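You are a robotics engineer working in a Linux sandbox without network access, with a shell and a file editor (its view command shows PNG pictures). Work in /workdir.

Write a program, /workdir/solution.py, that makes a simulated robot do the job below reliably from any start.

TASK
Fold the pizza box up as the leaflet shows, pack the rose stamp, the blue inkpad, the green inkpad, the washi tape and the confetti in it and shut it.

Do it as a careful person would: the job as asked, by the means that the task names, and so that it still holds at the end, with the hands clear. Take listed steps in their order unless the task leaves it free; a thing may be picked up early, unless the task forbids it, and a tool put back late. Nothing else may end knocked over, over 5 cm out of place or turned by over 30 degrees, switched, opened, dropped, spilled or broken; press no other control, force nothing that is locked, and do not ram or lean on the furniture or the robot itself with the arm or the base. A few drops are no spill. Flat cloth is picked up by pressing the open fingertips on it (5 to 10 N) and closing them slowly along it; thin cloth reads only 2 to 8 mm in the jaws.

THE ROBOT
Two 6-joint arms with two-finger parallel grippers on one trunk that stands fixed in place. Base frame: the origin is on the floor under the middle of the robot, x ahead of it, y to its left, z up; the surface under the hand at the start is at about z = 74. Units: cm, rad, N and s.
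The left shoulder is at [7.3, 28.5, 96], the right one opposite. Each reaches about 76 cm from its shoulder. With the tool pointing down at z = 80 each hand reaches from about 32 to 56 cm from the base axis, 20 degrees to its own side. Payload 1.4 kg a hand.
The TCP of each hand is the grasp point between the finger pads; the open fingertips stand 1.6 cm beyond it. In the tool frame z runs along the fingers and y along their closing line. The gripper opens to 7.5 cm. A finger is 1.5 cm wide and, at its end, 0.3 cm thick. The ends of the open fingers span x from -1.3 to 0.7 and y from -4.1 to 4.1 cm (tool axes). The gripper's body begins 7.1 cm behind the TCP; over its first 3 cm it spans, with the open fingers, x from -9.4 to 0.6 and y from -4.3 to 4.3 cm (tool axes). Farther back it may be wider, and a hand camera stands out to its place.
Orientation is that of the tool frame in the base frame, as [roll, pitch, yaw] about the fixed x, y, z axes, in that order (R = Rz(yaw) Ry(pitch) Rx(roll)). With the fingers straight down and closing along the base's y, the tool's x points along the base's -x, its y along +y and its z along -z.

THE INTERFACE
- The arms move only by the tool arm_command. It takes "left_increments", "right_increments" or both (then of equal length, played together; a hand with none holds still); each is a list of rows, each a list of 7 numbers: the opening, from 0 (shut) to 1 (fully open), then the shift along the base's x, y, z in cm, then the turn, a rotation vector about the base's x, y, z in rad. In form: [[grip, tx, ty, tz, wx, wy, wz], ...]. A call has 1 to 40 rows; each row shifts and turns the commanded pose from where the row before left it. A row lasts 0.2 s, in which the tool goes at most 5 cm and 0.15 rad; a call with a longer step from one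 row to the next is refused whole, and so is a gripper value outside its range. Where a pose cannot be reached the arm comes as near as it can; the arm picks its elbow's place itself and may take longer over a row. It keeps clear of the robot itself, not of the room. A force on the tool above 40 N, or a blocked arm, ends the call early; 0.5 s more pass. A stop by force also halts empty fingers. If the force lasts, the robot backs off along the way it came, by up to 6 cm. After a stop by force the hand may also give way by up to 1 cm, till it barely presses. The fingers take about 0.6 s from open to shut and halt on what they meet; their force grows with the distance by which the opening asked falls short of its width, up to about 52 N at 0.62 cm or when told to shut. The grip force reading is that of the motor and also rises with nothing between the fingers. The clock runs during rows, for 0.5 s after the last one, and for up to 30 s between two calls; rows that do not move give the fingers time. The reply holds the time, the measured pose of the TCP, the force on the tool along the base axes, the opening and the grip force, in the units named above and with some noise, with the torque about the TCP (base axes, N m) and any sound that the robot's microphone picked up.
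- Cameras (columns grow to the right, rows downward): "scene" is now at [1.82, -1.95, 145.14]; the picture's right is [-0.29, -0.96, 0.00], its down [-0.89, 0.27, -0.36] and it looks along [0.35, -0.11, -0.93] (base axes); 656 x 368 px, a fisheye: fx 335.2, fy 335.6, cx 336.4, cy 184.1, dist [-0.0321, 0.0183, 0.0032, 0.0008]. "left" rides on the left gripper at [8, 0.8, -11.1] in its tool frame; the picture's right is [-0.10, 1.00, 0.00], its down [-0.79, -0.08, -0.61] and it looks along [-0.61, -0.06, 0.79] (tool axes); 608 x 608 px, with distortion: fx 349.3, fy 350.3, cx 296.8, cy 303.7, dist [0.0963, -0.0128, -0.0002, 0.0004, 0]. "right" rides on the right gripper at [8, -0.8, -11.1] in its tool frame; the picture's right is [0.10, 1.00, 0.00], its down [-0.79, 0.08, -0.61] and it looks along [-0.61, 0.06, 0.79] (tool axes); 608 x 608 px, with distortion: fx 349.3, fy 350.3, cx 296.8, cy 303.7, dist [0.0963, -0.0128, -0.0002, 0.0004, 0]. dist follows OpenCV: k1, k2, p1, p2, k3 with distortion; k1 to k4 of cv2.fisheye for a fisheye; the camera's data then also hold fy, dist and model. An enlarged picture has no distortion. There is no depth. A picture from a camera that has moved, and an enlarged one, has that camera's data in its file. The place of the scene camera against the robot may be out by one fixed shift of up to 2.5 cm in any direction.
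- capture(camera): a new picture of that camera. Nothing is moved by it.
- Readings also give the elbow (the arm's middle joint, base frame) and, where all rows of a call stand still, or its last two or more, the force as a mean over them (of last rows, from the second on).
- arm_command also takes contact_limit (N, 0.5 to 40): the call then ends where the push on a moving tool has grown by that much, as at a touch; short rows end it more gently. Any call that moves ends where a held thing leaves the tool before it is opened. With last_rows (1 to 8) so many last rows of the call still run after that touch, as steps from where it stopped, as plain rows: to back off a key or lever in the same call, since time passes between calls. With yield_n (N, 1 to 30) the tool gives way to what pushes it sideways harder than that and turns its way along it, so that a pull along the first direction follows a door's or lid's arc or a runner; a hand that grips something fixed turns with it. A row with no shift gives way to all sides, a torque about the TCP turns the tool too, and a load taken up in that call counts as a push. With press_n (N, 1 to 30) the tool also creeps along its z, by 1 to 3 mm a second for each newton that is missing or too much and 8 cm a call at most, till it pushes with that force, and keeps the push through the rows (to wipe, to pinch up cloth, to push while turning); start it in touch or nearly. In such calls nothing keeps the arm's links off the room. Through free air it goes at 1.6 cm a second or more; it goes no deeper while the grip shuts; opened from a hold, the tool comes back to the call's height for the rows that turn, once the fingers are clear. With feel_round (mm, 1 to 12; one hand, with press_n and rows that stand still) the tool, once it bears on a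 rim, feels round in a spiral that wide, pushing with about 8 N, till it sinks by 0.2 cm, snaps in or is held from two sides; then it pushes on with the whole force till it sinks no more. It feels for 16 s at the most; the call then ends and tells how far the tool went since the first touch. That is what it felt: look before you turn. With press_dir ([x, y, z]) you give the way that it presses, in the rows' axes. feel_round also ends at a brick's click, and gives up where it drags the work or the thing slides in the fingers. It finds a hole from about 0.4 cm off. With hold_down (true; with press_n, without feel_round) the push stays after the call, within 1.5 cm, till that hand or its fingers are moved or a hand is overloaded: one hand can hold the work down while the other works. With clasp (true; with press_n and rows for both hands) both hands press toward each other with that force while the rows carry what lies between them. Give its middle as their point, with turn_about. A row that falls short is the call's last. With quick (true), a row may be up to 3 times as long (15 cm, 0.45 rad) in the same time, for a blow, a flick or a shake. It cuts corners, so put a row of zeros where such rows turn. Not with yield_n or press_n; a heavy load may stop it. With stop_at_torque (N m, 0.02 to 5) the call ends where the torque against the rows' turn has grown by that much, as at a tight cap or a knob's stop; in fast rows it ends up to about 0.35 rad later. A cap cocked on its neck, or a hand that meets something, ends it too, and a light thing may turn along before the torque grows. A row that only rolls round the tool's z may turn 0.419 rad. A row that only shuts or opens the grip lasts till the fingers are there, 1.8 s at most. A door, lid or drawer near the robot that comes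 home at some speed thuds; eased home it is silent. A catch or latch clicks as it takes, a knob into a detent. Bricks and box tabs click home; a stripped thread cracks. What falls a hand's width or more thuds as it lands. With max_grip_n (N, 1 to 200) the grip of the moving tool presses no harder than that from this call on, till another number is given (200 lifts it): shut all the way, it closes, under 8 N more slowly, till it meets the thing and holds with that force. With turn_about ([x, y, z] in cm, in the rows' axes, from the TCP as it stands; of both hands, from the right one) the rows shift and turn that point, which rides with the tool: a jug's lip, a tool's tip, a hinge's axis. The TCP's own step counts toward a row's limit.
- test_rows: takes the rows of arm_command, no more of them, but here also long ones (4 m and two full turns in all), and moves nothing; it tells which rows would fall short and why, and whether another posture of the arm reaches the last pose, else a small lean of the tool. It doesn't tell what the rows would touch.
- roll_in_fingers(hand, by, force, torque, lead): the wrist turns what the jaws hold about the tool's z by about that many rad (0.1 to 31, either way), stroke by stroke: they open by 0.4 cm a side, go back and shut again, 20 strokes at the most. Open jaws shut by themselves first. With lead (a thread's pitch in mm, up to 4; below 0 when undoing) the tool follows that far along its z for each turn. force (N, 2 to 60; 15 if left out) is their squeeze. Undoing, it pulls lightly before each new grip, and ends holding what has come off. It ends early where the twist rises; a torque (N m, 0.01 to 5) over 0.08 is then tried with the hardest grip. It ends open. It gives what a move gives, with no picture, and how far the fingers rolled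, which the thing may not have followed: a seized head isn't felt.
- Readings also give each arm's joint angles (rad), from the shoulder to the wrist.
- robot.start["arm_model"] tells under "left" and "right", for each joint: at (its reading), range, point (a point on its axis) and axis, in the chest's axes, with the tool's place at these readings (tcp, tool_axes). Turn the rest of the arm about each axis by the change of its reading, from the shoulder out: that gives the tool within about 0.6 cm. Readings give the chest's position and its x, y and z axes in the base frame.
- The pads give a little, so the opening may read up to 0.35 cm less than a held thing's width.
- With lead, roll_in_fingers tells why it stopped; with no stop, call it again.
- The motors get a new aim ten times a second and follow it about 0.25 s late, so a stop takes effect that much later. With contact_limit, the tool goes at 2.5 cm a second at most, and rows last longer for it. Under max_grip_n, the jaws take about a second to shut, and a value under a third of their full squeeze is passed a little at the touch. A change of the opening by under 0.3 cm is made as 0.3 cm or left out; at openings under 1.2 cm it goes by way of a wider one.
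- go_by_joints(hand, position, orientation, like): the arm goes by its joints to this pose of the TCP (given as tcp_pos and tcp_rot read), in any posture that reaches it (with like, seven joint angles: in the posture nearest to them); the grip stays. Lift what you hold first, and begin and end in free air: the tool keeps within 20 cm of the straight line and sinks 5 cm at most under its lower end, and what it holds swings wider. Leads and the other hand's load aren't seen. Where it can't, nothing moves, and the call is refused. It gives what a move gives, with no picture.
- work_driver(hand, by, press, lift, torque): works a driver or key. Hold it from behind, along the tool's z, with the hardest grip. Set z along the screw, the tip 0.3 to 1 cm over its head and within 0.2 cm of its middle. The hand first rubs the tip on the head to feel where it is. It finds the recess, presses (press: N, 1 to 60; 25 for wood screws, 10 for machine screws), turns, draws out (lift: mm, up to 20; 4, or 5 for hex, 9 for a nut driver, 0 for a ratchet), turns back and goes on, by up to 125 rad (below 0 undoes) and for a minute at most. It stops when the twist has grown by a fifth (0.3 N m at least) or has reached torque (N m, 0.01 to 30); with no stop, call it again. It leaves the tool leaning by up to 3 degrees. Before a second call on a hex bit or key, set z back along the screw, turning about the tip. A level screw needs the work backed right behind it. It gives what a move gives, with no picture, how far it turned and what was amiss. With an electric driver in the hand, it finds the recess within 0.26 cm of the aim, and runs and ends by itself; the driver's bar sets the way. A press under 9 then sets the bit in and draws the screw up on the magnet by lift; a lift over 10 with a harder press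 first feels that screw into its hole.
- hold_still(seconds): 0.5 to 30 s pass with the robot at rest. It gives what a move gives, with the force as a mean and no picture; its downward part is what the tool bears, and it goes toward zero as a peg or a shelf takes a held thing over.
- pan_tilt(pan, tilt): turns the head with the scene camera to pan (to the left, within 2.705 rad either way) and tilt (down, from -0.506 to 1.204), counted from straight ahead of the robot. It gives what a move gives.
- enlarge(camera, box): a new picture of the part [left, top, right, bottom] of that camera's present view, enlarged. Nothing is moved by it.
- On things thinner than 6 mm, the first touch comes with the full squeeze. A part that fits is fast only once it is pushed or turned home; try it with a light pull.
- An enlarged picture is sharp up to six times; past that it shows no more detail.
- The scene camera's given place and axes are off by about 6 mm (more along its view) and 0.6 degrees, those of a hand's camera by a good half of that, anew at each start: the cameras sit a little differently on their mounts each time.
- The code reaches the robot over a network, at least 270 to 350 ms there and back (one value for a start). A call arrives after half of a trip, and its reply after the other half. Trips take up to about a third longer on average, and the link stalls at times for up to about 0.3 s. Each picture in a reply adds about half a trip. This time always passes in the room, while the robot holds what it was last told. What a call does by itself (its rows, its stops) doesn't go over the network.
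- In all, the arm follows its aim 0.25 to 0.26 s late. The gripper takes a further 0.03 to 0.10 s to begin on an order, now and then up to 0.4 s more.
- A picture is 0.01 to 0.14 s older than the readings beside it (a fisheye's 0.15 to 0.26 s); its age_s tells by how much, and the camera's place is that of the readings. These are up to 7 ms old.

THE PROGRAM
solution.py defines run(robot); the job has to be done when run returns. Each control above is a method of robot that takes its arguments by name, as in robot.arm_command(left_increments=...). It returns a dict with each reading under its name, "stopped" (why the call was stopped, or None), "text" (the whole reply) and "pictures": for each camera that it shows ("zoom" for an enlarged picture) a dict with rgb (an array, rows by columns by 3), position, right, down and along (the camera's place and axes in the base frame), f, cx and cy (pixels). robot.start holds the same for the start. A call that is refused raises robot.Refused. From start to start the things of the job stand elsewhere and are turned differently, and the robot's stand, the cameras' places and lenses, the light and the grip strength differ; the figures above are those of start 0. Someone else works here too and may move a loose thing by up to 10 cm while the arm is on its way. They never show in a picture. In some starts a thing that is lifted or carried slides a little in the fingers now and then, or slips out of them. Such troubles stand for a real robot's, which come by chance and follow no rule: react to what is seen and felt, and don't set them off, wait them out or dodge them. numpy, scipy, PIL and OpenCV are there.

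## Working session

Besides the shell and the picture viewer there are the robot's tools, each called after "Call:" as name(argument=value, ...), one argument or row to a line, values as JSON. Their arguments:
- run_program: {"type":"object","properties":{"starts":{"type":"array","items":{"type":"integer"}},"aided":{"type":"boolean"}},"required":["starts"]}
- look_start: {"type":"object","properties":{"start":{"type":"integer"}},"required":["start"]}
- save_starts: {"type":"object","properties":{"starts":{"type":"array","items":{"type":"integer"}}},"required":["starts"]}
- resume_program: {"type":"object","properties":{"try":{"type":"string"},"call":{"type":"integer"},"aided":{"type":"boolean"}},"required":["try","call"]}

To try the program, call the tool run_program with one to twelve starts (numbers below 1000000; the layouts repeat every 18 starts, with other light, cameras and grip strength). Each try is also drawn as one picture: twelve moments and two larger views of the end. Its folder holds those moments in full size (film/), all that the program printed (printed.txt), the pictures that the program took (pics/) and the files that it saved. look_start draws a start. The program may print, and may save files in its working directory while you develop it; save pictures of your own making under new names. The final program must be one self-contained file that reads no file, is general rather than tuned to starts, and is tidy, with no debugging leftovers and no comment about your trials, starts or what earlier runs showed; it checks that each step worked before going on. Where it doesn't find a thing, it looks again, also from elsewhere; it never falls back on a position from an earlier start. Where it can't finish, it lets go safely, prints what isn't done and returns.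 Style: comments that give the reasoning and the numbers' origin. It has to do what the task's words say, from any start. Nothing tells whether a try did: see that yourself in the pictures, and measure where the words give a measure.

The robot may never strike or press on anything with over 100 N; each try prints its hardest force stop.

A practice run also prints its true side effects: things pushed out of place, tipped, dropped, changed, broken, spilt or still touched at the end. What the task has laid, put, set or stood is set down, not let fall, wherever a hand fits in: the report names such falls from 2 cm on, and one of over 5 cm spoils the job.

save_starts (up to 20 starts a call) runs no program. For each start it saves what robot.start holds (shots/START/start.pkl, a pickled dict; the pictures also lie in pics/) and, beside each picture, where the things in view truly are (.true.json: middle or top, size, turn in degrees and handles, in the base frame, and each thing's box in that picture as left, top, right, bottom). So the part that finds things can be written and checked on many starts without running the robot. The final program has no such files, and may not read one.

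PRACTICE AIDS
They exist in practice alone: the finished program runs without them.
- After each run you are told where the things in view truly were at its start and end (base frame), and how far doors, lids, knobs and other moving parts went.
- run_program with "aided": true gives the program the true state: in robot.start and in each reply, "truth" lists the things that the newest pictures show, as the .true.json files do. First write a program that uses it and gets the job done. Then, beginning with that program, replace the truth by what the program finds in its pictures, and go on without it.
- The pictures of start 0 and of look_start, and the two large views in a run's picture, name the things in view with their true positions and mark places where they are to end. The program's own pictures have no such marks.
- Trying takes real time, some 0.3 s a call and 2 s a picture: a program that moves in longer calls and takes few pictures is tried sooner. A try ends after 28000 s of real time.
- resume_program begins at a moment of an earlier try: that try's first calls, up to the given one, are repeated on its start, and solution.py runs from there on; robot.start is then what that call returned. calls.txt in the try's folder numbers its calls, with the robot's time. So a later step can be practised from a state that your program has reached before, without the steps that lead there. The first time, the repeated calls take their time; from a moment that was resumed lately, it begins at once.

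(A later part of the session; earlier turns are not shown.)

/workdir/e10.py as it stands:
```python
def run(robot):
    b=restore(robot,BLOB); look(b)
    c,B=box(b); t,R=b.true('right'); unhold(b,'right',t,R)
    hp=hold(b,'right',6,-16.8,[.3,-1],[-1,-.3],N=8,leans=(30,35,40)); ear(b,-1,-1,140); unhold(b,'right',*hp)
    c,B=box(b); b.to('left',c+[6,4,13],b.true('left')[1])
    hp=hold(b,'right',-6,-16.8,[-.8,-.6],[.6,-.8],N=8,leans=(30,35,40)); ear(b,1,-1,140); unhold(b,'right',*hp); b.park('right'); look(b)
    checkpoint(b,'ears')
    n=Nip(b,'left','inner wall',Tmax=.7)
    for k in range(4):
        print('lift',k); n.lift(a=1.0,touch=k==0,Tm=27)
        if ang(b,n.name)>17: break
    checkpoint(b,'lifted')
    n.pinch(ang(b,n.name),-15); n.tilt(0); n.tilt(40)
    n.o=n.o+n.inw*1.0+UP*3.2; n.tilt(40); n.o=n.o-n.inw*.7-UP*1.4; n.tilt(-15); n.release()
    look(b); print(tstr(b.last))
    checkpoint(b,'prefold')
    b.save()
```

```bash
cd /workdir; ls; ls src runs; wc -l src/* lib*.py e10.py; cat mk.sh
```

```text
an1.py
an2.py
an3.py
an4.py
an5.py
an6.py
an7.py
e1.py
e10.py
e2.py
e3.py
e4.py
e5.py
e6.py
e7.py
e8.py
e9.py
geo0.py
lastrun.sh
lib0.py
lib1.py
lib2.py
lib3.py
lib4.py
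lib5.py
mk.sh
mont.py
pics
runs
shots
solution.py
src
start0
w
runs:
002_start0
003_start5
004_start5
005_start11
006_start5
007_start16
008_start16
009_start16
010_start16
011_start16
012_start16
013_start16
014_start16
015_start16
016_start16
017_start16
018_start16
019_start16

src:
a_base.py
b_box.py
   73 src/a_base.py
   89 src/b_box.py
   56 lib0.py
   53 lib1.py
  103 lib2.py
   54 lib3.py
  108 lib4.py
   47 lib5.py
   17 e10.py
  600 total
#!/bin/bash
# mk.sh exp.py [checkpoint]
cat src/a_base.py src/b_box.py lib1.py lib2.py lib3.py lib4.py lib5.py > solution.py
if [ -n "$2" ]; then echo "BLOB='$(base64 -w0 $2)'" >> solution.py; fi
cat $1 >> solution.py
```

```bash
cd /workdir; cat src/a_base.py src/b_box.py
```

```text
import numpy as np
import cv2
from scipy.spatial.transform import Rotation

UP = np.array([0.0, 0.0, 1.0])
HANDS = ("left", "right")
TABLE = 74.0


def unit(v):
    v = np.asarray(v, float)
    return v / np.linalg.norm(v)


def turn(vector):
    """Rotation matrix of a rotation vector."""
    return cv2.Rodrigues(np.asarray(vector, float))[0]


def turn_of(matrix):
    """Rotation vector of a rotation matrix."""
    return Rotation.from_matrix(matrix).as_rotvec()


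def axes(z, x):
    """Tool axes with the fingers along z and the camera side as near to x as can be."""
    z = unit(z)
    x = unit(np.asarray(x, float) - z * np.dot(x, z))
    return np.column_stack([x, np.cross(z, x), z])


class Chain:
    """Kinematics of one arm, from robot.start["arm_model"]."""

    def __init__(self, start, hand):
        model = start["arm_model"][hand]
        used = [0, 1, 3, 4, 5, 6]
        chest = np.array(start["chest position"], float)
        self.used = used
        self.at = np.array(model["at"])[used]
        self.low, self.high = np.array(model["range"])[used].T
        self.points = np.array(model["point"])[used] + chest
        self.dirs = np.array([unit(a) for a in np.array(model["axis"])[used]])
        self.tcp = np.array(model["tcp"]) + chest
        u, _, vt = np.linalg.svd(np.array(model["tool_axes"]).T)
        self.tool = u @ vt

    def forward(self, q):
        """TCP, tool axes, and each joint's point and axis at the joint angles q."""
        R, t = np.eye(3), np.zeros(3)
        points, dirs = np.empty((6, 3)), np.empty((6, 3))
        for i in range(6):
            points[i], dirs[i] = R @ self.points[i] + t, R @ self.dirs[i]
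            step = turn(dirs[i] * (q[i] - self.at[i]))
            R, t = step @ R, step @ (t - points[i]) + points[i]
        return R @ self.tcp + t, R @ self.tool, points, dirs

    def inverse(self, p, R, q):
        """Joint angles nearest to q for a pose, and by how much (cm) they miss it."""
        q = np.array(q, float)
        for _ in range(40):
            p0, R0, points, dirs = self.forward(q)
            miss = np.r_[p - p0, 20 * turn_of(R @ R0.T)]
            if miss @ miss < 1e-6:
                break
            J = np.vstack([np.cross(dirs, p0 - points).T, 20 * dirs.T])
            step = np.linalg.solve(J.T @ J + 0.5 * np.eye(6), J.T @ miss)
            step *= min(1.0, 0.4 / max(np.abs(step).max(), 1e-9))
            new = np.clip(q + step, self.low, self.high)
            if np.abs(new - q).max() < 1e-5:
                break
            q = new
        return q, float(np.linalg.norm(miss))


# The blank, in its own frame: u across (right side at +u), v from the front wall toward the lid,
# origin under the middle of the bottom. Each panel: parent, a point on its crease, the crease's
# axis (a positive angle folds it up and in) and its outline as it lies flat.
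CARD = 0.16


def _both(half):
    return half + [(-u, v) for u, v in reversed(half)]


def _panels():
    panels = {
        "bottom": (None, None, None, _both([(8.13, -7.06), (8.13, 7.06)])),
        "front": ("bottom", (0, -7.06), (-1, 0), _both([(8.2, -12.3), (8.2, -7.06)])),
        "top": ("front", (0, -12.23), (-1, 0), _both([(7.9, -12.81), (7.9, -12.23)])),
        "inner": ("top", (0, -12.81), (-1, 0), _both(
            [(2.7, -17.9), (2.95, -18.17), (6.05, -18.17), (6.3, -17.9), (7.6, -17.9), (7.88, -12.81)])),
        "back": ("bottom", (0, 7.06), (1, 0), _both([(8.15, 7.06), (8.15, 12.3)])),
        "lid": ("back", (0, 12.2), (1, 0), _both([(7.78, 12.2), (7.78, 25.5)])),
        "flap": ("lid", (0, 25.4), (1, 0), _both([(7.3, 25.4), (6.1, 29.95)])),
    }
    for s, name in ((-1, "L"), (1, "R")):
        def mirrored(points):
            return [(s * u, v) for u, v in points][::s]
        panels["side" + name] = ("bottom", (s * 8.13, 0), (0, -s), mirrored(
            [(8.13, -6.88), (13.3, -6.88), (13.3, 6.88), (8.13, 6.88)]))
        ear = [(8.4, 6.78), (13.15, 6.78), (13.15, 10.75), (12.15, 12.75), (8.4, 12.75)]
        panels["earB" + name] = ("side" + name, (0, 6.78), (1, 0), mirrored(ear))
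        panels["earF" + name] = ("side" + name, (0, -6.78), (-1, 0), mirrored([(u, -v) for u, v in ear[::-1]]))
        panels["wing" + name] = ("lid", (s * 7.66, 0), (0, -s), mirrored(
            [(7.66, 12.85), (8.55, 13.0), (9.45, 13.55), (10.35, 14.5), (11.25, 15.85), (12.15, 17.6),
             (12.15, 23.3), (7.66, 25.0)]))
    return panels


PANELS = _panels()
OUTLINES = {n: np.array([(u, v, CARD / 2) for u, v in p[3]]) for n, p in PANELS.items()}


def panel_frames(angles):
    """For each panel the (R, t) that takes its flat points to their folded place; angles in degrees."""
    frames = {}
    for name, (parent, point, axis, _) in PANELS.items():
        if parent is None:
            frames[name] = np.eye(3), np.zeros(3)
            continue
        R0, t0 = frames[parent]
        R = turn(np.radians(angles.get(name, 0.0)) * np.array([*axis, 0.0]))
        pivot = np.array([*point, CARD / 2])
        frames[name] = R0 @ R, R0 @ (pivot - R @ pivot) + t0
    return frames


class View:
    """A picture with its camera; R's columns are the picture's right, down and along."""

    def __init__(self, picture):
        self.rgb = picture["rgb"]
        self.p = np.array(picture["position"], float)
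        u, _, vt = np.linalg.svd(np.column_stack([picture[k] for k in ("right", "down", "along")]))
        self.R = u @ vt
        self.f = np.array([picture["f"], picture.get("fy", picture["f"])], float)
        self.c = np.array([picture["cx"], picture["cy"]], float)
        self.model, self.dist = picture.get("model"), picture.get("dist")

    def pixels(self, local):
        """Pixels of points given in the camera's axes."""
        X, Y, Z = np.moveaxis(local, -1, 0)
        if self.model == "fisheye":
            r = np.maximum(np.hypot(X, Y), 1e-9)
            t = np.arctan2(r, Z)
            k = self.dist
            scale = t * (1 + k[0] * t**2 + k[1] * t**4 + k[2] * t**6 + k[3] * t**8) / r
            x, y = X * scale, Y * scale
        else:
            Z = np.maximum(Z, 0.3)
            x, y = X / Z, Y / Z
            if self.model == "radial":
                k1, k2, p1, p2, k3 = self.dist
                r2 = np.minimum(x * x + y * y, 2.0)  # the polynomial holds only within the picture
                s = 1 + k1 * r2 + k2 * r2**2 + k3 * r2**3
                x, y = (x * s + 2 * p1 * x * y + p2 * (r2 + 2 * x * x),
                        y * s + p1 * (r2 + 2 * y * y) + 2 * p2 * x * y)
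        return np.stack([x, y], -1) * self.f + self.c

    def project(self, points):
        return self.pixels((np.asarray(points, float) - self.p) @ self.R)
```

```bash
cd /workdir; cat lib1.py lib2.py
```

```text
import pickle,time
np.set_printoptions(precision=2,suppress=True,linewidth=200)
rv=turn; logr=turn_of; frame=axes
def rpy(a): return Rotation.from_euler('xyz',a).as_matrix()
DOWN=frame([0,0,-1],[-1,0,0])
class Rob:
    def __init__(s,robot):
        s.r=robot; s.last=robot.start
        s.cmd={h:s.meas(h) for h in HANDS}
        s.grip={h:min(1,s.last[h+'_finger_gap']/7.5) for h in HANDS}
        s.chain={h:Chain(robot.start,h) for h in HANDS}
        s.log=[]
    def meas(s,h): return np.array(s.last[h+'_tcp_pos'],float),rpy(s.last[h+'_tcp_rot'])
    def q(s,h): return np.array(s.last[h+'_joint angles'])[[0,1,3,4,5,6]]
    def force(s,h): return np.array(s.last[h+'_contact_force'])
    def go(s,step=4,rstep=.14,hold=0,kw={},**T):
        n=1
        for h,(p,R,g) in T.items():
            p0,R0=s.cmd[h]
            n=max(n,int(np.ceil(np.linalg.norm(np.array(p)-p0)/step)),int(np.ceil(np.linalg.norm(logr(R@R0.T))/rstep)))
        rows={h:[[g,*((np.array(p)-s.cmd[h][0])/n),*(logr(R@s.cmd[h][1].T)/n)]]*n+[[g,0,0,0,0,0,0]]*hold for h,(p,R,g) in T.items()}
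        for i in range(0,n+hold,40):
            s.last=s.r.arm_command(**{h+'_increments':[[float(x) for x in r] for r in v[i:i+40]] for h,v in rows.items()},**kw)
            if s.last['stopped']: print('STOP',s.last['stopped']); break
        for h,(p,R,g) in T.items():
            s.cmd[h]=(np.array(p,float),R); s.grip[h]=g
        s.log.append(dict(cmd=dict(s.cmd),rep={k:v for k,v in s.last.items() if k!='pictures'}))
        return s.last
    def cap(s,cam):
        r=s.r.capture(camera=cam); s.log.append(dict(cmd=dict(s.cmd),rep={k:v for k,v in s.last.items() if k!='pictures'},cam=cam,pic=r['pictures'][cam])); return r['pictures'][cam]
    def save(s): pickle.dump((s.r.start,s.log),open('log.pkl','wb'))
    def rep(s,h,tag=''):
        p,R=s.meas(h); c,Rc=s.cmd[h]
        print(tag,h,'t',s.last['time'],'p',p,'err',p-c,'rerr',np.degrees(logr(R@Rc.T)),'F',s.force(h),'gap',s.last[h+'_finger_gap'])
def truth(r):
    return {t['name'].replace('pizza box ',''):t for t in r['truth']}
SH={'left side':'LS','right side':'RS','left front ear':'LFE','right front ear':'RFE','left back ear':'LBE','right back ear':'RBE','front wall':'FW','wall top':'WT','inner wall':'IW','back wall':'BW','lid':'LID','lid flap':'FL','left lid wing':'LW','right lid wing':'RW'}
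def tstr(r):
    T=truth(r); b=T.get('pizza box')
    return (f"box {b['centre']} {b['yaw']} t{b['tilt']} " if b else '')+' '.join(f"{s}={T[n]['now']:.0f}" for n,s in SH.items() if n in T and abs(T[n]['now'])>.5)
def zoom(robot,pic,P,half):
    q=project(pic,P); 
    return robot.enlarge(camera='scene',box=[int(q[0]-half),int(max(0,q[1]-half)),int(q[0]+half),int(min(368,q[1]+half))])
def project(pic,P):
    P=np.asarray(P,float); d=P-pic['position']
    X,Y,Z=d@pic['right'],d@pic['down'],d@pic['along']
    x,y=X/Z,Y/Z; m=pic.get('model'); 
    if m=='fisheye':
        r=np.hypot(X,Y); t=np.arctan2(r,Z); k=pic['dist']; td=t*(1+k[0]*t**2+k[1]*t**4+k[2]*t**6+k[3]*t**8); x,y=X*td/np.maximum(r,1e-9),Y*td/np.maximum(r,1e-9)
    elif m=='radial':
        k1,k2,p1,p2,k3=pic['dist']; r2=x*x+y*y; s=1+k1*r2+k2*r2**2+k3*r2**3
        x,y=x*s+2*p1*x*y+p2*(r2+2*x*x),y*s+p1*(r2+2*y*y)+2*p2*x*y
    return np.stack([pic['f']*x+pic['cx'],pic.get('fy',pic['f'])*y+pic['cy']],-1)
from scipy.optimize import least_squares
from scipy.ndimage import map_coordinates
exec_an1=None
MASS=np.array([0.15,1.24,0.85,0.46,0.35,0.55])
KP=np.array([80,80,80,10,10,10.])
FLEX=np.radians([.03,.03,.03,.6,.6,.6])
def gravity(ch,q):
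    p,R,pts,dirs=ch.forward(q)
    com=np.array([pts[0],(pts[1]+pts[2])/2,(pts[2]+pts[3])/2,(pts[3]+pts[4])/2,(pts[4]+pts[5])/2,pts[5]+3*R[:,2]])
    return np.array([np.cross(com[i:]-pts[i],-9.81*MASS[i:,None]*UP).sum(0)@dirs[i] for i in range(6)])/100
class Rob2(Rob):
    def __init__(s,robot):
        super().__init__(robot)
        s.x={h:np.zeros(12) for h in HANDS}; s.obs={h:[] for h in HANDS}; s.local={h:np.zeros(3) for h in HANDS}
    def qm(s,h): return s.chain[h].inverse(*s.meas(h),s.q(h))[0]
    def true(s,h):
        q=s.qm(h); ch=s.chain[h]
        p,R,_,_=ch.forward(q+s.x[h][:6]+FLEX*gravity(ch,q)); return p+1.6*R[:,2]+s.local[h],R
    def observe(s,h,c,B,w=1):
        v=View(s.cap(h)); p,R=s.meas(h); q=s.qm(h); x=s.x[h]
        cp=R.T@(v.p-p); cR=R.T@v.R
        tip,Rt=s.true(h); v.p=tip-1.6*Rt[:,2]+Rt@(cp+x[6:9]); v.R=Rt@turn(x[9:12])@cR
        res=pnp(v,c,B,radii=(45,30,15,8,4,3) if len(s.obs[h])<4 else (20,10,5,3))
        if res is None or res[2].max()>.5: print('no pnp',res and res[:3]); return None
        s.obs[h].append((q,gravity(s.chain[h],q),cp,cR,v.p,v.R,w/(.15+res[2].max())))
        Rt2=v.R@(turn(x[9:12])@cR).T; tip2=v.p-Rt2@(cp+x[6:9])+1.6*Rt2[:,2]
        return tip2,Rt2,tip,Rt
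    def fit(s,h):
        ch=s.chain[h]
        def res(x):
            r=[]
            for q,g,cp,cR,vp,vR,w in s.obs[h]:
                p,R,_,_=ch.forward(q+x[:6]+FLEX*g); Rc=R@turn(x[9:12])@cR; pc=p+R@(cp+x[6:9]); Dm=vR@Rc.T; tip=p+1.6*R[:,2]
                r.append(w*np.r_[vp+Dm@(tip-pc)-tip,20*logr(Dm)])
            return np.r_[np.ravel(r),x[:6]/.04,x[6:9]/.3,x[9:12]/.006]
        s.x[h]=least_squares(res,s.x[h]).x
    def plan(s,h,tip,R,F=(0,0,0),q0=None):
        F=np.array(F,float); M=F[3:] if len(F)>3 else np.zeros(3); F=F[:3]
        ch=s.chain[h]; tip=np.array(tip,float)-s.local[h]
        q,m=ch.inverse(tip-1.6*R[:,2],R,s.q(h) if q0 is None else q0)
        if m>.3: print('unreachable',h,tip,round(m,2),q)
        _,_,pts,dirs=ch.forward(q); tau=(np.cross(dirs,tip-pts)@F+dirs@M)/100
        qc=q-s.x[h][:6]-FLEX*(gravity(ch,q)-tau)+tau/KP
        qq=np.clip(qc,ch.low+[.02,.02,.25,.02,.02,.02],ch.high-.02)
        if np.abs(qq-qc).max()>.005: print('clipped',h,qq-qc)
        return qq
    def mkrows(s,h,qs,gs):
        rows=[]; p0,R0=s.cmd[h]
        for q,g in zip(qs,gs):
            p,R,_,_=s.chain[h].forward(q); rows.append([float(x) for x in (g,*(p-p0),*logr(R@R0.T))]); p0,R0=p,R
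        return rows,(p0,R0)
    def play(s,tracks,kw={},hold=0):
        rows={};end={}
        for h,(qs,gs) in tracks.items():
            rows[h],end[h]=s.mkrows(h,qs,gs); rows[h]+=[[float(gs[-1]),0,0,0,0,0,0]]*hold
        n=len(rows[h])
        for i in range(0,n,40):
            s.last=s.r.arm_command(**{h+'_increments':v[i:i+40] for h,v in rows.items()},**kw)
            extra=[l for l in s.last['text'].split('\n') if not l.startswith(('time','left_','right_','chest','head','left joints','right joints','stops so'))]
            if extra: print('NOTE',extra)
            bad=s.last['stopped'] or 'out of reach' in s.last['text']
            if bad: break
        for h,(qs,gs) in tracks.items():
            s.cmd[h]=s.meas(h) if bad else end[h]; s.grip[h]=gs[-1]
        s.log.append(dict(cmd=dict(s.cmd),rep={k:v for k,v in s.last.items() if k!='pictures'}))
    def qcmd(s,h): return s.chain[h].inverse(*s.cmd[h],s.q(h))[0]
    def track(s,h,pts,step=4):
        q0=s.qcmd(h); g0=s.grip[h]; ch=s.chain[h]; qs=[];gs=[]
        for tip,R,g,F in pts:
            q=s.plan(h,tip,R,F,q0); n=1
            while True:
                P=[ch.forward(q0+(q-q0)*k/n)[:2] for k in range(n+1)]
                m=max(max(np.linalg.norm(a[0]-b[0])/step,np.linalg.norm(logr(a[1]@b[1].T))/.14) for a,b in zip(P,P[1:]))
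                if m<=1: break
                n=max(n+1,int(n*m))
            qs+=[q0+(q-q0)*k/n for k in range(1,n+1)]; gs+=[g0+(g-g0)*k/n for k in range(1,n+1)]; q0=q; g0=g
        return qs,gs
    def path(s,h,pts,step=4,**k): s.play({h:s.track(h,pts,step)},**k)
    def to(s,h,tip,R,g=None,F=(0,0,0),**k): s.path(h,[(tip,R,s.grip[h] if g is None else g,F)],**k)
    def park(s,h): s.to(h,[25,45 if h=='left' else -30,98],DOWN,0)
    def calibrate(s,h,c,B):
        W=lambda u,v,z: c+B@np.array([u,v,z]); sg=1 if h=='left' else -1
        base=np.array([6,30*sg,74]); out=unit(c-base); side=np.cross(UP,out)
        for (u,v,z,lean,roll) in [(0,0,12,.35,0),(4,-6,10,.6,1.2),(-4,-6,10,.5,-1.2),(-3,4,8,.8,0),(0,0,7,.3,1.5),(0,-3,7,.3,-1.5)]:
            while True:
                R=frame(out*np.sin(lean)-UP*np.cos(lean),-out*np.cos(roll)+side*np.sin(roll))
                if s.chain[h].inverse(W(u,v,z)-1.6*R[:,2],R,s.q(h))[1]<.1 or lean>1.2: break
                lean+=.1
            s.to(h,W(u,v,z),R,hold=2); o=s.observe(h,c,B); s.fit(h)
        print(h,'cal',np.degrees(s.x[h][:6]),s.x[h][6:9],len(s.obs[h]))
def box(b):
    return boxpose(truth(b.last))
def checkpoint(b,name):
    d=dict(b.__dict__); d['r']=None; d['log']=[]; d['chain']={h:dict(v.__dict__) for h,v in b.chain.items()}; d['last']={k:v for k,v in b.last.items() if k!='pictures'}
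    print('CHECKPOINT',name,b.last['time']); pickle.dump(d,open(name+'.ck','wb'))
def restore(robot,blob):
    import base64
    b=Rob2.__new__(Rob2); b.__dict__=pickle.loads(base64.b64decode(blob)); b.r=robot; b_time=b.last['time']
    for h in HANDS:
        c=Chain.__new__(Chain); c.__dict__=b.chain[h]; b.chain[h]=c
    b.last=robot.start
    if robot.start['time']>b_time+.5: b.cmd={h:b.meas(h) for h in HANDS}; b.grip={h:min(1,b.last[h+'_finger_gap']/7.5) for h in HANDS}
    return b
```

```bash
cd /workdir; cat lib3.py lib4.py lib5.py e10.py
```

```text
def flat_edges():
    polys=[OUTLINES[n][:,:2] for n in PANELS]
    P=[];N=[]
    for poly in polys:
        for a,b in zip(poly,np.roll(poly,-1,0)):
            L=np.linalg.norm(b-a)
            if L<.8: continue
            d=(b-a)/L; n=np.array([d[1],-d[0]])
            for s in np.arange(.3,L-.29,.3):
                p=a+d*s
                if all(cv2.pointPolygonTest(q.astype(np.float32),tuple(map(float,p+n*k)),False)<0 for q in polys for k in(.15,.5)): P.append(p);N.append(n)
    return np.c_[P,np.full(len(P),CARD)],np.c_[N,np.zeros(len(P))]
EP,EN=flat_edges()
def redness(rgb):
    f=cv2.GaussianBlur(rgb.astype(np.float32),(0,0),.8)
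    return (f[...,0]-(f[...,1]+f[...,2])/2)/(f.sum(2)+30), f.sum(2)/3
def pnp(view,c,B,radii=(45,30,15,8,4,3)):
    red,val=redness(view.rgb); P=c+EP@B.T; N=EN@B.T
    H,Wd=red.shape
    for rad in radii:
        loc=(P-view.p)@view.R; q=view.project(P); 
        T=np.cross(UP,N); t=view.project(P+.05*T)-q; t/=np.linalg.norm(t,axis=1)[:,None]+1e-9
        n=np.c_[t[:,1],-t[:,0]]; n*=np.sign(((view.project(P+.05*N)-q)*n).sum(1))[:,None]
        ok=(loc[:,2]>3)&(q[:,0]>5)&(q[:,0]<Wd-5)&(q[:,1]>5)&(q[:,1]<H-5)
        s=np.arange(-rad-6,rad+6.1,.5); X=q[ok,None]+n[ok,None]*s[None,:,None]
        r=map_coordinates(red,[X[...,1],X[...,0]],order=1,mode='nearest'); v=map_coordinates(val,[X[...,1],X[...,0]],order=1,mode='nearest')
        rv_=r*v
        cross=(r[:,:-1]>.12)&(r[:,1:]<=.12)
        i=np.arange(12,len(s)-13); good=cross[:,i]&(r[:,i-8]>.17)&(r[:,i+12]<.06)&(v[:,i+12]>70)
        cost=np.where(good,np.abs(s[i]),1e9); j=cost.argmin(1); has=cost.min(1)<1e8; j=i[j]
        k=np.arange(len(j)); 
        # half height of the red excess
        half=rv_[k,j-8]/2; off=np.zeros(len(j))
        for m in k[has]:
            seg=rv_[m,j[m]-8:j[m]+8]; w=np.argmax(seg<half[m]); off[m]=s[j[m]-8+w-1]+.5*(seg[w-1]-half[m])/max(seg[w-1]-seg[w],1e-6) if w>0 else s[j[m]]
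        Pk=P[ok][has]; nk=n[ok][has]; tk=(q[ok]+n[ok]*off[:,None])[has]
        if len(Pk)<15: return None
        p0,R0=view.p.copy(),view.R.copy()
        f=lambda x:np.r_[((view.pixels((Pk-p0-x[:3])@(turn(x[3:]/20)@R0))-tk)*nk).sum(1),x*.3]
        sol=least_squares(f,np.zeros(6),loss='cauchy',f_scale=max(.7,rad/5))
        view.p=p0+sol.x[:3]; view.R=turn(sol.x[3:]/20)@R0
    e=f(sol.x)[:-6]; J=sol.jac
    return len(Pk),np.median(np.abs(e)),np.sqrt(np.diag(np.linalg.inv(J.T@J))),Pk,e
def draw(view,c,B,ang={},col=(0,255,0)):
    im=view.rgb[:,:,::-1].copy(); F=panel_frames(ang)
    for n,o in OUTLINES.items():
        R,t=F[n]; o=np.concatenate([np.linspace(a,b,12) for a,b in zip(o,np.roll(o,-1,0))]); Pw=c+(o@R.T+t)@B.T
        q=view.project(Pw); z=(Pw-view.p)@view.R[:,2]
        for a,b,za in zip(q[:-1],q[1:],z):
            if za>2: cv2.line(im,tuple((a*16).astype(int).tolist()),tuple((b*16).astype(int).tolist()),col,1,cv2.LINE_AA,4)
    return im
def boxpose(T):
    c=np.array([*T['pizza box']['centre'][:2],74.0]); y=np.radians(T['pizza box']['yaw'])
    return c,turn([0,0,y])
HINGE={'left side':((-8.13,0),(-1,0),5.17),'right side':((8.13,0),(1,0),5.17),'left lid wing':((-7.66,20.4),(-1,0),4.49),'right lid wing':((7.66,20.4),(1,0),4.49),'lid flap':((0,25.4),(0,1),4.55),'inner wall':((0,-12.23),(0,-1),5.67)}
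def ang(b,name):
    T=truth(b.last); 
    if name not in T: return np.nan
    return T[name]['now']+(T['wall top']['now'] if name=='inner wall' and 'wall top' in T else 0)
class Nip:
    """x inward from the crease, z up"""
    def __init__(s,b,h,name,side=None,Tmax=.5):
        s.b,s.h,s.name=b,h,name; s.update(); s.L=HINGE[name][2]
        best=[]
        for s.side in ([1,-1] if side is None else [side]):
            w=0
            for T in (0,Tmax):
                tip,R=s.pose(T,7.4,1,0); ch=b.chain[h]; q,m=ch.inverse(tip-1.6*R[:,2],R,np.r_[b.q(h)[:3],1.2,1.5,0]*[1,1,1,1,1,1] if 0 else np.r_[b.q(h)[:5],0]); w+=m*10+abs(q[5])*.1
            best.append((w,s.side))
        s.side=min(best)[1]; print(name,best)
    def update(s):
        c,B=box(s.b); o,out,_=HINGE[s.name]; s.o=c+B@np.r_[o,0]; s.inw=-B@np.r_[out,0]; s.al=np.cross(UP,s.inw)
    def pose(s,T,gap,x,z):
        """pose of the middle of the tips, with the inner tip's pad edge at x,z"""
        R=frame(-UP*np.cos(T)-s.inw*np.sin(T),s.al*s.side); yo=-s.inw*np.cos(T)+UP*np.sin(T)
        return s.o+s.inw*x+UP*z+yo*gap/2+.3*R[:,0],R
    def pt(s,T,gap,x,z,N=0,g=None):
        tip,R=s.pose(T,gap,x,z); F=-N*UP; yo=-s.inw*np.cos(T)+UP*np.sin(T)
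        return tip,R,(gap/7.5 if g is None else g),np.r_[F,np.cross(-yo*gap/2,F)]
    def state(s):
        t,R=s.b.true(s.h); gap=s.b.last[s.h+'_finger_gap']; T=np.arcsin(-R[:,2]@s.inw); yo=-s.inw*np.cos(T)+UP*np.sin(T); p=t-yo*gap/2-s.o
        return T,gap,p@s.inw,p[2]
    def say(s,tag):
        T,gap,x,z=s.state(); b=s.b
        print(f'  {tag}: T {np.degrees(T):.0f} gap {gap:.2f} x {x:.2f} z {z:.2f} Fz {b.force(s.h)[2]:.0f} G {b.last[s.h+"_finger_force"]:.0f}',tstr(b.last))
    def grip(s,g,G=200,hold=3): s.b.play({s.h:([s.b.qcmd(s.h)],[g])},kw=dict(max_grip_n=G),hold=hold)
    def hover(s,x=1.3,T=0,z=7,look=True):
        s.b.path(s.h,[s.pt(T,7.4,x,z)],kw=dict(max_grip_n=200))
        if look: s.b.cap(s.h); s.update()
    def land(s,a,N=15,T=-.03,touch=False):
        b=s.b
        b.path(s.h,[s.pt(T,7.4,a,1.2)],step=2)
        if touch:
            b.path(s.h,[s.pt(T,7.4,a,.16,4)],hold=1); b.local[s.h][2]-=s.state()[3]-.16; print('  local',b.local[s.h])
        b.path(s.h,[s.pt(T,7.4,a,.16,N)],hold=1)
    def leave(s,T,gap,x,z=.16):
        b=s.b; b.path(s.h,[s.pt(T,gap,x,z+.5,0,b.grip[s.h])]); s.grip(1)
        b.path(s.h,[s.pt(T/2,7.4,x,7)])
    def lift(s,a=1.3,N=15,G=8,Tm=27,touch=False):
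        b=s.b; s.hover(a); s.land(a,N,touch=touch); s.grip(0,G,5); s.say('shut'); T,gap,x,z=s.state()
        b.path(s.h,[s.pt(np.radians(t),gap,x,.16,N,0) for t in np.linspace(0,Tm,5)]); s.say('tilt')
        s.leave(np.radians(Tm),gap,x); s.say('free')
    def stand(s,th0,G=12,Tm=27,a=.5):
        b=s.b; s.hover(a); s.land(a,2); s.grip(0,G,5); s.say('shut'); T,gap,x,z=s.state()
        hh=s.L*np.sin(np.radians(th0))-.1
        def P(th,T=0):
            th=np.radians(th); r=s.L-hh/np.sin(th-T); g=hh/np.tan(th-T)+.1
            return s.pt(T,max(g,0),-r*np.cos(th)+.1,r*np.sin(th)+.1,2,0)
        b.path(s.h,[P(t) for t in np.linspace(th0+3,45,6)],step=1); s.say('45')
        b.path(s.h,[P(t) for t in (52,60,70,80,89)],step=1); s.say('90')
        b.path(s.h,[P(89+t,np.radians(t)) for t in np.linspace(5,Tm,5)],step=1); s.say('over')
        b.path(s.h,[P(89+t,np.radians(t)) for t in np.linspace(Tm,-10,4)],step=2); s.grip(1); b.path(s.h,[s.pt(0,7.4,3,8)]); s.say('free')
    def nip(s,a,g1,Tm=27,N=12):
        b=s.b; T=np.radians(Tm); s.hover(a,0,8)
        b.path(s.h,[s.pt(0,7.4,a,1.2),s.pt(T,7.4,a,.8),s.pt(T,7.4,a,.3,N)],step=2,hold=1); s.say('land')
        gs=np.linspace(7.4,g1,12)[1:]
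        b.path(s.h,[s.pt(T,g,a,.3,N) for g in gs],kw=dict(max_grip_n=20),hold=2); s.say('nip')
        b.path(s.h,[s.pt(T,g,a,.3,N) for g in np.linspace(g1,7.4,6)[1:]]+[s.pt(T,7.4,a,1),s.pt(0,7.4,a,2),s.pt(0,7.4,a,8)]); s.say('free')
    def out(s,T,gap,x,z,g=None,F=(0,0)):
        """row with the outer tip's pad edge at x,z; F=(inward, up) on that tip"""
        tip,R=s.pose(T,gap,x+gap*np.cos(T),z-gap*np.sin(T)); Fw=F[0]*s.inw+F[1]*UP; yo=-s.inw*np.cos(T)+UP*np.sin(T)
        return tip,R,(gap/7.5 if g is None else g),np.r_[Fw,np.cross(yo*gap/2,Fw)]
    def fold(s,th0,top=165,T0=-20,Tm=45,move=None):
        b=s.b; r=np.radians; L=s.L
        hh=min(2.0,(L*np.sin(r(th0))-.2)/np.cos(r(T0)))
        def P(th,T,gap,back=0,g=None,F=(0,0)):
            th,T=r(th),r(T); x=-L*np.cos(th)-hh*np.sin(T)-back*np.cos(T); z=L*np.sin(th)+.08-hh*np.cos(T)+max(0,back*np.sin(T))
            return s.out(T,gap,x,z,g,F)
        p=P(th0,T0,6,1); b.path(s.h,[(p[0]+5*UP,)+p[1:]],kw=dict(max_grip_n=200)); b.cap(s.h); s.update()
        b.path(s.h,[P(th0,T0,6,1),P(th0,T0,hh/np.tan(r(th0-T0))+.8,.2)],step=1.5); s.say('astride')
        pts=[]
        for psi in np.linspace(th0-T0,62,4)[:4 if th0-T0<62 else 0]: pts.append(P(psi+T0,T0,hh/np.tan(r(psi))+.2))
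        b.path(s.h,pts+[P(78+T0,T0,.5,g=0),P(90+T0,T0,.16,g=0)],step=1,hold=3); s.say('pinched')
        b.path(s.h,[P(90+T,T,.16,g=0) for T in np.linspace(T0,0,3)[1:]]); s.say('90')
        if move is not None:
            s.o=s.o+move; b.path(s.h,[P(90,0,.16,g=0)],step=1.5); s.say('moved')
        b.path(s.h,[P(90+T,T,.16,g=0,F=(0,-1)) for T in np.linspace(0,Tm,5)[1:]]); s.say('over')
        rad=L-hh
        def Q(th,T,gap,f=0): return s.out(r(T),gap,-rad*np.cos(r(th))-.1*np.sin(r(th)),.08+rad*np.sin(r(th))-.1*np.cos(r(th)),F=(0,-f))
        b.path(s.h,[Q(92+Tm,Tm,1.3,5),Q(150,25,2.2,6)]); s.say('press1')
        b.path(s.h,[Q(top,5,3,7)],hold=2); s.say('press2'); b.cap(s.h)
        b.path(s.h,[Q(150,3,3.5,3),Q(130,0,4),Q(110,0,4),Q(90,0,4),Q(65,0,4)],step=1.5); s.say('back')
        p=Q(65,0,4); b.path(s.h,[(p[0]+5*UP,)+p[1:]]); s.say('free')

    def P(s,th,T,gap,hh,back=0,g=None,F=(0,0),up=0):
        th,T=np.radians(th),np.radians(T); L=s.L
        x=-L*np.cos(th)-(hh-up)*np.sin(T)-back*np.cos(T); z=L*np.sin(th)+.08-(hh-up)*np.cos(T)+back*np.sin(T)
        return s.out(T,gap,x,max(z,.25),g,F)
    def pinch(s,th0,T0,G=40):
        b=s.b; r=np.radians
        hh=s.hh=min(2.0,(s.L*np.sin(r(th0))-.3)/np.cos(r(T0)))
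        b.path(s.h,[s.P(th0,T0,6,hh,1,up=hh+2.5)],kw=dict(max_grip_n=G)); b.cap(s.h); s.update()
        b.path(s.h,[s.P(th0,T0,6,hh,1,up=hh+.5),s.P(th0,T0,6,hh,1),s.P(th0,T0,hh/np.tan(r(th0-T0))+1.2,hh,.4)],step=1.5); s.say('astride')
        pts=[s.P(psi+T0,T0,hh/np.tan(r(psi))+.2,hh) for psi in np.linspace(th0-T0,62,4)[:4 if th0-T0<62 else 0]]
        b.path(s.h,pts+[s.P(78+T0,T0,.5,hh,g=0),s.P(90+T0,T0,.16,hh,g=0)],step=1,hold=3); s.say('pinched'); s.T=T0
    def tilt(s,T,hold=0):
        n=int(abs(T-s.T)//10+1); s.b.path(s.h,[s.P(90+t,t,.16,s.hh,g=0) for t in np.linspace(s.T,T,n+1)[1:]],hold=hold); s.T=T; s.say('tilt')
    def release(s,away=True):
        s.b.path(s.h,[s.P(90+s.T,s.T,4,s.hh,2)],hold=2); s.say('open')
        if away: s.b.path(s.h,[s.P(90+s.T,s.T,4,s.hh,2,up=5)]); s.say('away')
def resync(b,h):
    p,R=b.meas(h); b.last=b.r.go_by_joints(hand=h,position=[float(x) for x in p+UP*.5],orientation=[float(x) for x in b.last[h+'_tcp_rot']]); b.cmd[h]=(p+UP*.5,R); b.rep(h,'resync')
def best_pose(b,h,tip,cands):
    ch=b.chain[h]
    for R in cands:
        q,m=ch.inverse(tip-1.6*R[:,2],R,np.array([0,.7,1.2,.8,1.57,0]))
        if m<.05 and (q>ch.low+[.1,.1,.35,.15,.1,.1]).all() and (q<ch.high-.12).all(): return R
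    print('no pose',h,tip); return cands[-1]
def hold(b,h,u,v,top,x,N=10,leans=(20,25,30,35,40,45),g=0):
    c,B=box(b); tip=c+B@[u,v,.16]; d=unit(B@np.r_[top,0])
    R=best_pose(b,h,tip,[frame(-UP*np.cos(t)-d*np.sin(t),B@np.r_[x,0]) for t in np.radians(leans)])
    b.path(h,[(tip+UP*9,R,g,(0,0,0)),(tip+UP*1,R,g,(0,0,0))]); b.path(h,[(tip,R,g,(0,0,-3))],step=1,hold=1)
    b.local[h][2]-=b.true(h)[0][2]-74.2; b.path(h,[(tip,R,g,(0,0,-N))],hold=1); b.rep(h,'hold'); return tip,R
def unhold(b,h,tip,R): b.path(h,[(tip,R,b.grip[h],(0,0,0)),(tip+UP*9,R,b.grip[h],(0,0,0))])
def support(R,n,depth):
    pts=np.array([(x,y,0) for x in (-1.3-.7*depth,.7) for y in (-.3-.25*depth,.3+.25*depth)])
    return (pts@R.T@n).max()
def ear(b,su,sv,top,xdir,h='left',rad=4.2,depth=2):
    nm=('left ' if su<0 else 'right '); side=ang(b,nm+'side'); name=nm+('front' if sv<0 else 'back')+' ear'
    c,B=box(b); R=frame(-UP,B@np.r_[xdir,0]); key='ear'+('F' if sv<0 else 'B')+('L' if su<0 else 'R')
    def P(e,back=0,F=0):
        Rr,t=panel_frames({key:e,'side'+key[-1]:side+(90-side)*min(1,max(0,e)/30)})[key]
        p=c+B@(Rr@[su*13.1,sv*(6.78+rad),.08]+t); n=B@Rr[:,2]; n[2]=0; n=unit(n)
        p=p-n*(support(R,n,depth)+.08+back); p[2]=74+5.1-depth
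        return p,R,0,n*F
    e0=ang(b,name); e0=0 if np.isnan(e0) else e0
    p=P(e0,1); b.path(h,[(p[0]+UP*5,)+p[1:],p]); 
    b.path(h,[P(e,0,.5+e/100) for e in np.linspace(e0+10,top,9)],step=1.5,hold=1); print(' ear',tstr(b.last))
    b.path(h,[P(e) for e in np.linspace(top-20,top*.6-20,4)],step=2); p=P(top*.6-20); b.path(h,[(p[0]+UP*5,)+p[1:]]); print(' free',tstr(b.last))
def feasible(b,h,poses):
    ch=b.chain[h]; q=np.array([0,.7,1.2,.8,1.57,0]); worst=9
    for p in poses:
        q,m=ch.inverse(p[0]-1.6*p[1][:,2],p[1],q); worst=min(worst,-m if m>.05 else min((q-ch.low-[0,0,.25,0,0,0]).min(),(ch.high-q).min()))
    return worst
def ear(b,su,sv,top,h='left',depth=2):
    name=('left ' if su<0 else 'right ')+('front' if sv<0 else 'back')+' ear'
    def P(e,sx,gap=0,up=0,M=0):
        t=np.radians(e); d=B@[-su*np.sin(t),sv*np.cos(t),0]; rad=4.2 if sx>0 else 3.2
        return c+B@[su*8.13,sv*6.78,5.1-depth+up]+d*rad,frame(-UP,d*sx),gap/7.5,np.r_[0,0,0,0,0,su*sv*M]
    c,B=box(b)
    opts=[(feasible(b,h,[P(e,sx) for e in np.linspace(e0,top,6)]),e0,sx) for e0 in (0,12,24) for sx in (-1,1)]
    _,e0,sx=next((o for o in opts if o[0]>.12),max(opts)); print(name,np.round(opts,2).tolist(),e0,sx)
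    def A(gap,up): p=P(0,sx,gap,up); return (p[0],P(e0,sx)[1],p[2],p[3])
    b.path(h,[A(6,6)],kw=dict(max_grip_n=200)); b.cap(h); c,B=box(b)
    b.path(h,[A(6,3),A(6,0)],step=2); b.path(h,[P(e0,sx,0)],hold=4); print(' pinch',b.last[h+'_finger_gap'],tstr(b.last))
    b.path(h,[P(e,sx,M=10+e/8) for e in np.linspace(e0+10,top,9)],hold=1); print(' rolled',b.last[h+'_finger_gap'],tstr(b.last))
    e=top*.6-5; b.path(h,[P(x,sx) for x in np.linspace(top-10,e,4)]); b.path(h,[P(e,sx,3.5)],hold=2); b.path(h,[P(e,sx,3.5,7)]); print(' free',tstr(b.last))
def look(b,cam='scene'):
    r=b.r.capture(camera=cam); b.last=b.last|{'truth':r['truth']}; b.log.append(dict(cmd=dict(b.cmd),rep={k:v for k,v in b.last.items() if k!='pictures'},cam=cam,pic=r['pictures'][cam]))
def run(robot):
    b=restore(robot,BLOB); look(b)
    c,B=box(b); t,R=b.true('right'); unhold(b,'right',t,R)
    hp=hold(b,'right',6,-16.8,[.3,-1],[-1,-.3],N=8,leans=(30,35,40)); ear(b,-1,-1,140); unhold(b,'right',*hp)
    c,B=box(b); b.to('left',c+[6,4,13],b.true('left')[1])
    hp=hold(b,'right',-6,-16.8,[-.8,-.6],[.6,-.8],N=8,leans=(30,35,40)); ear(b,1,-1,140); unhold(b,'right',*hp); b.park('right'); look(b)
    checkpoint(b,'ears')
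    n=Nip(b,'left','inner wall',Tmax=.7)
    for k in range(4):
        print('lift',k); n.lift(a=1.0,touch=k==0,Tm=27)
        if ang(b,n.name)>17: break
    checkpoint(b,'lifted')
    n.pinch(ang(b,n.name),-15); n.tilt(0); n.tilt(40)
    n.o=n.o+n.inw*1.0+UP*3.2; n.tilt(40); n.o=n.o-n.inw*.7-UP*1.4; n.tilt(-15); n.release()
    look(b); print(tstr(b.last))
    checkpoint(b,'prefold')
    b.save()
```

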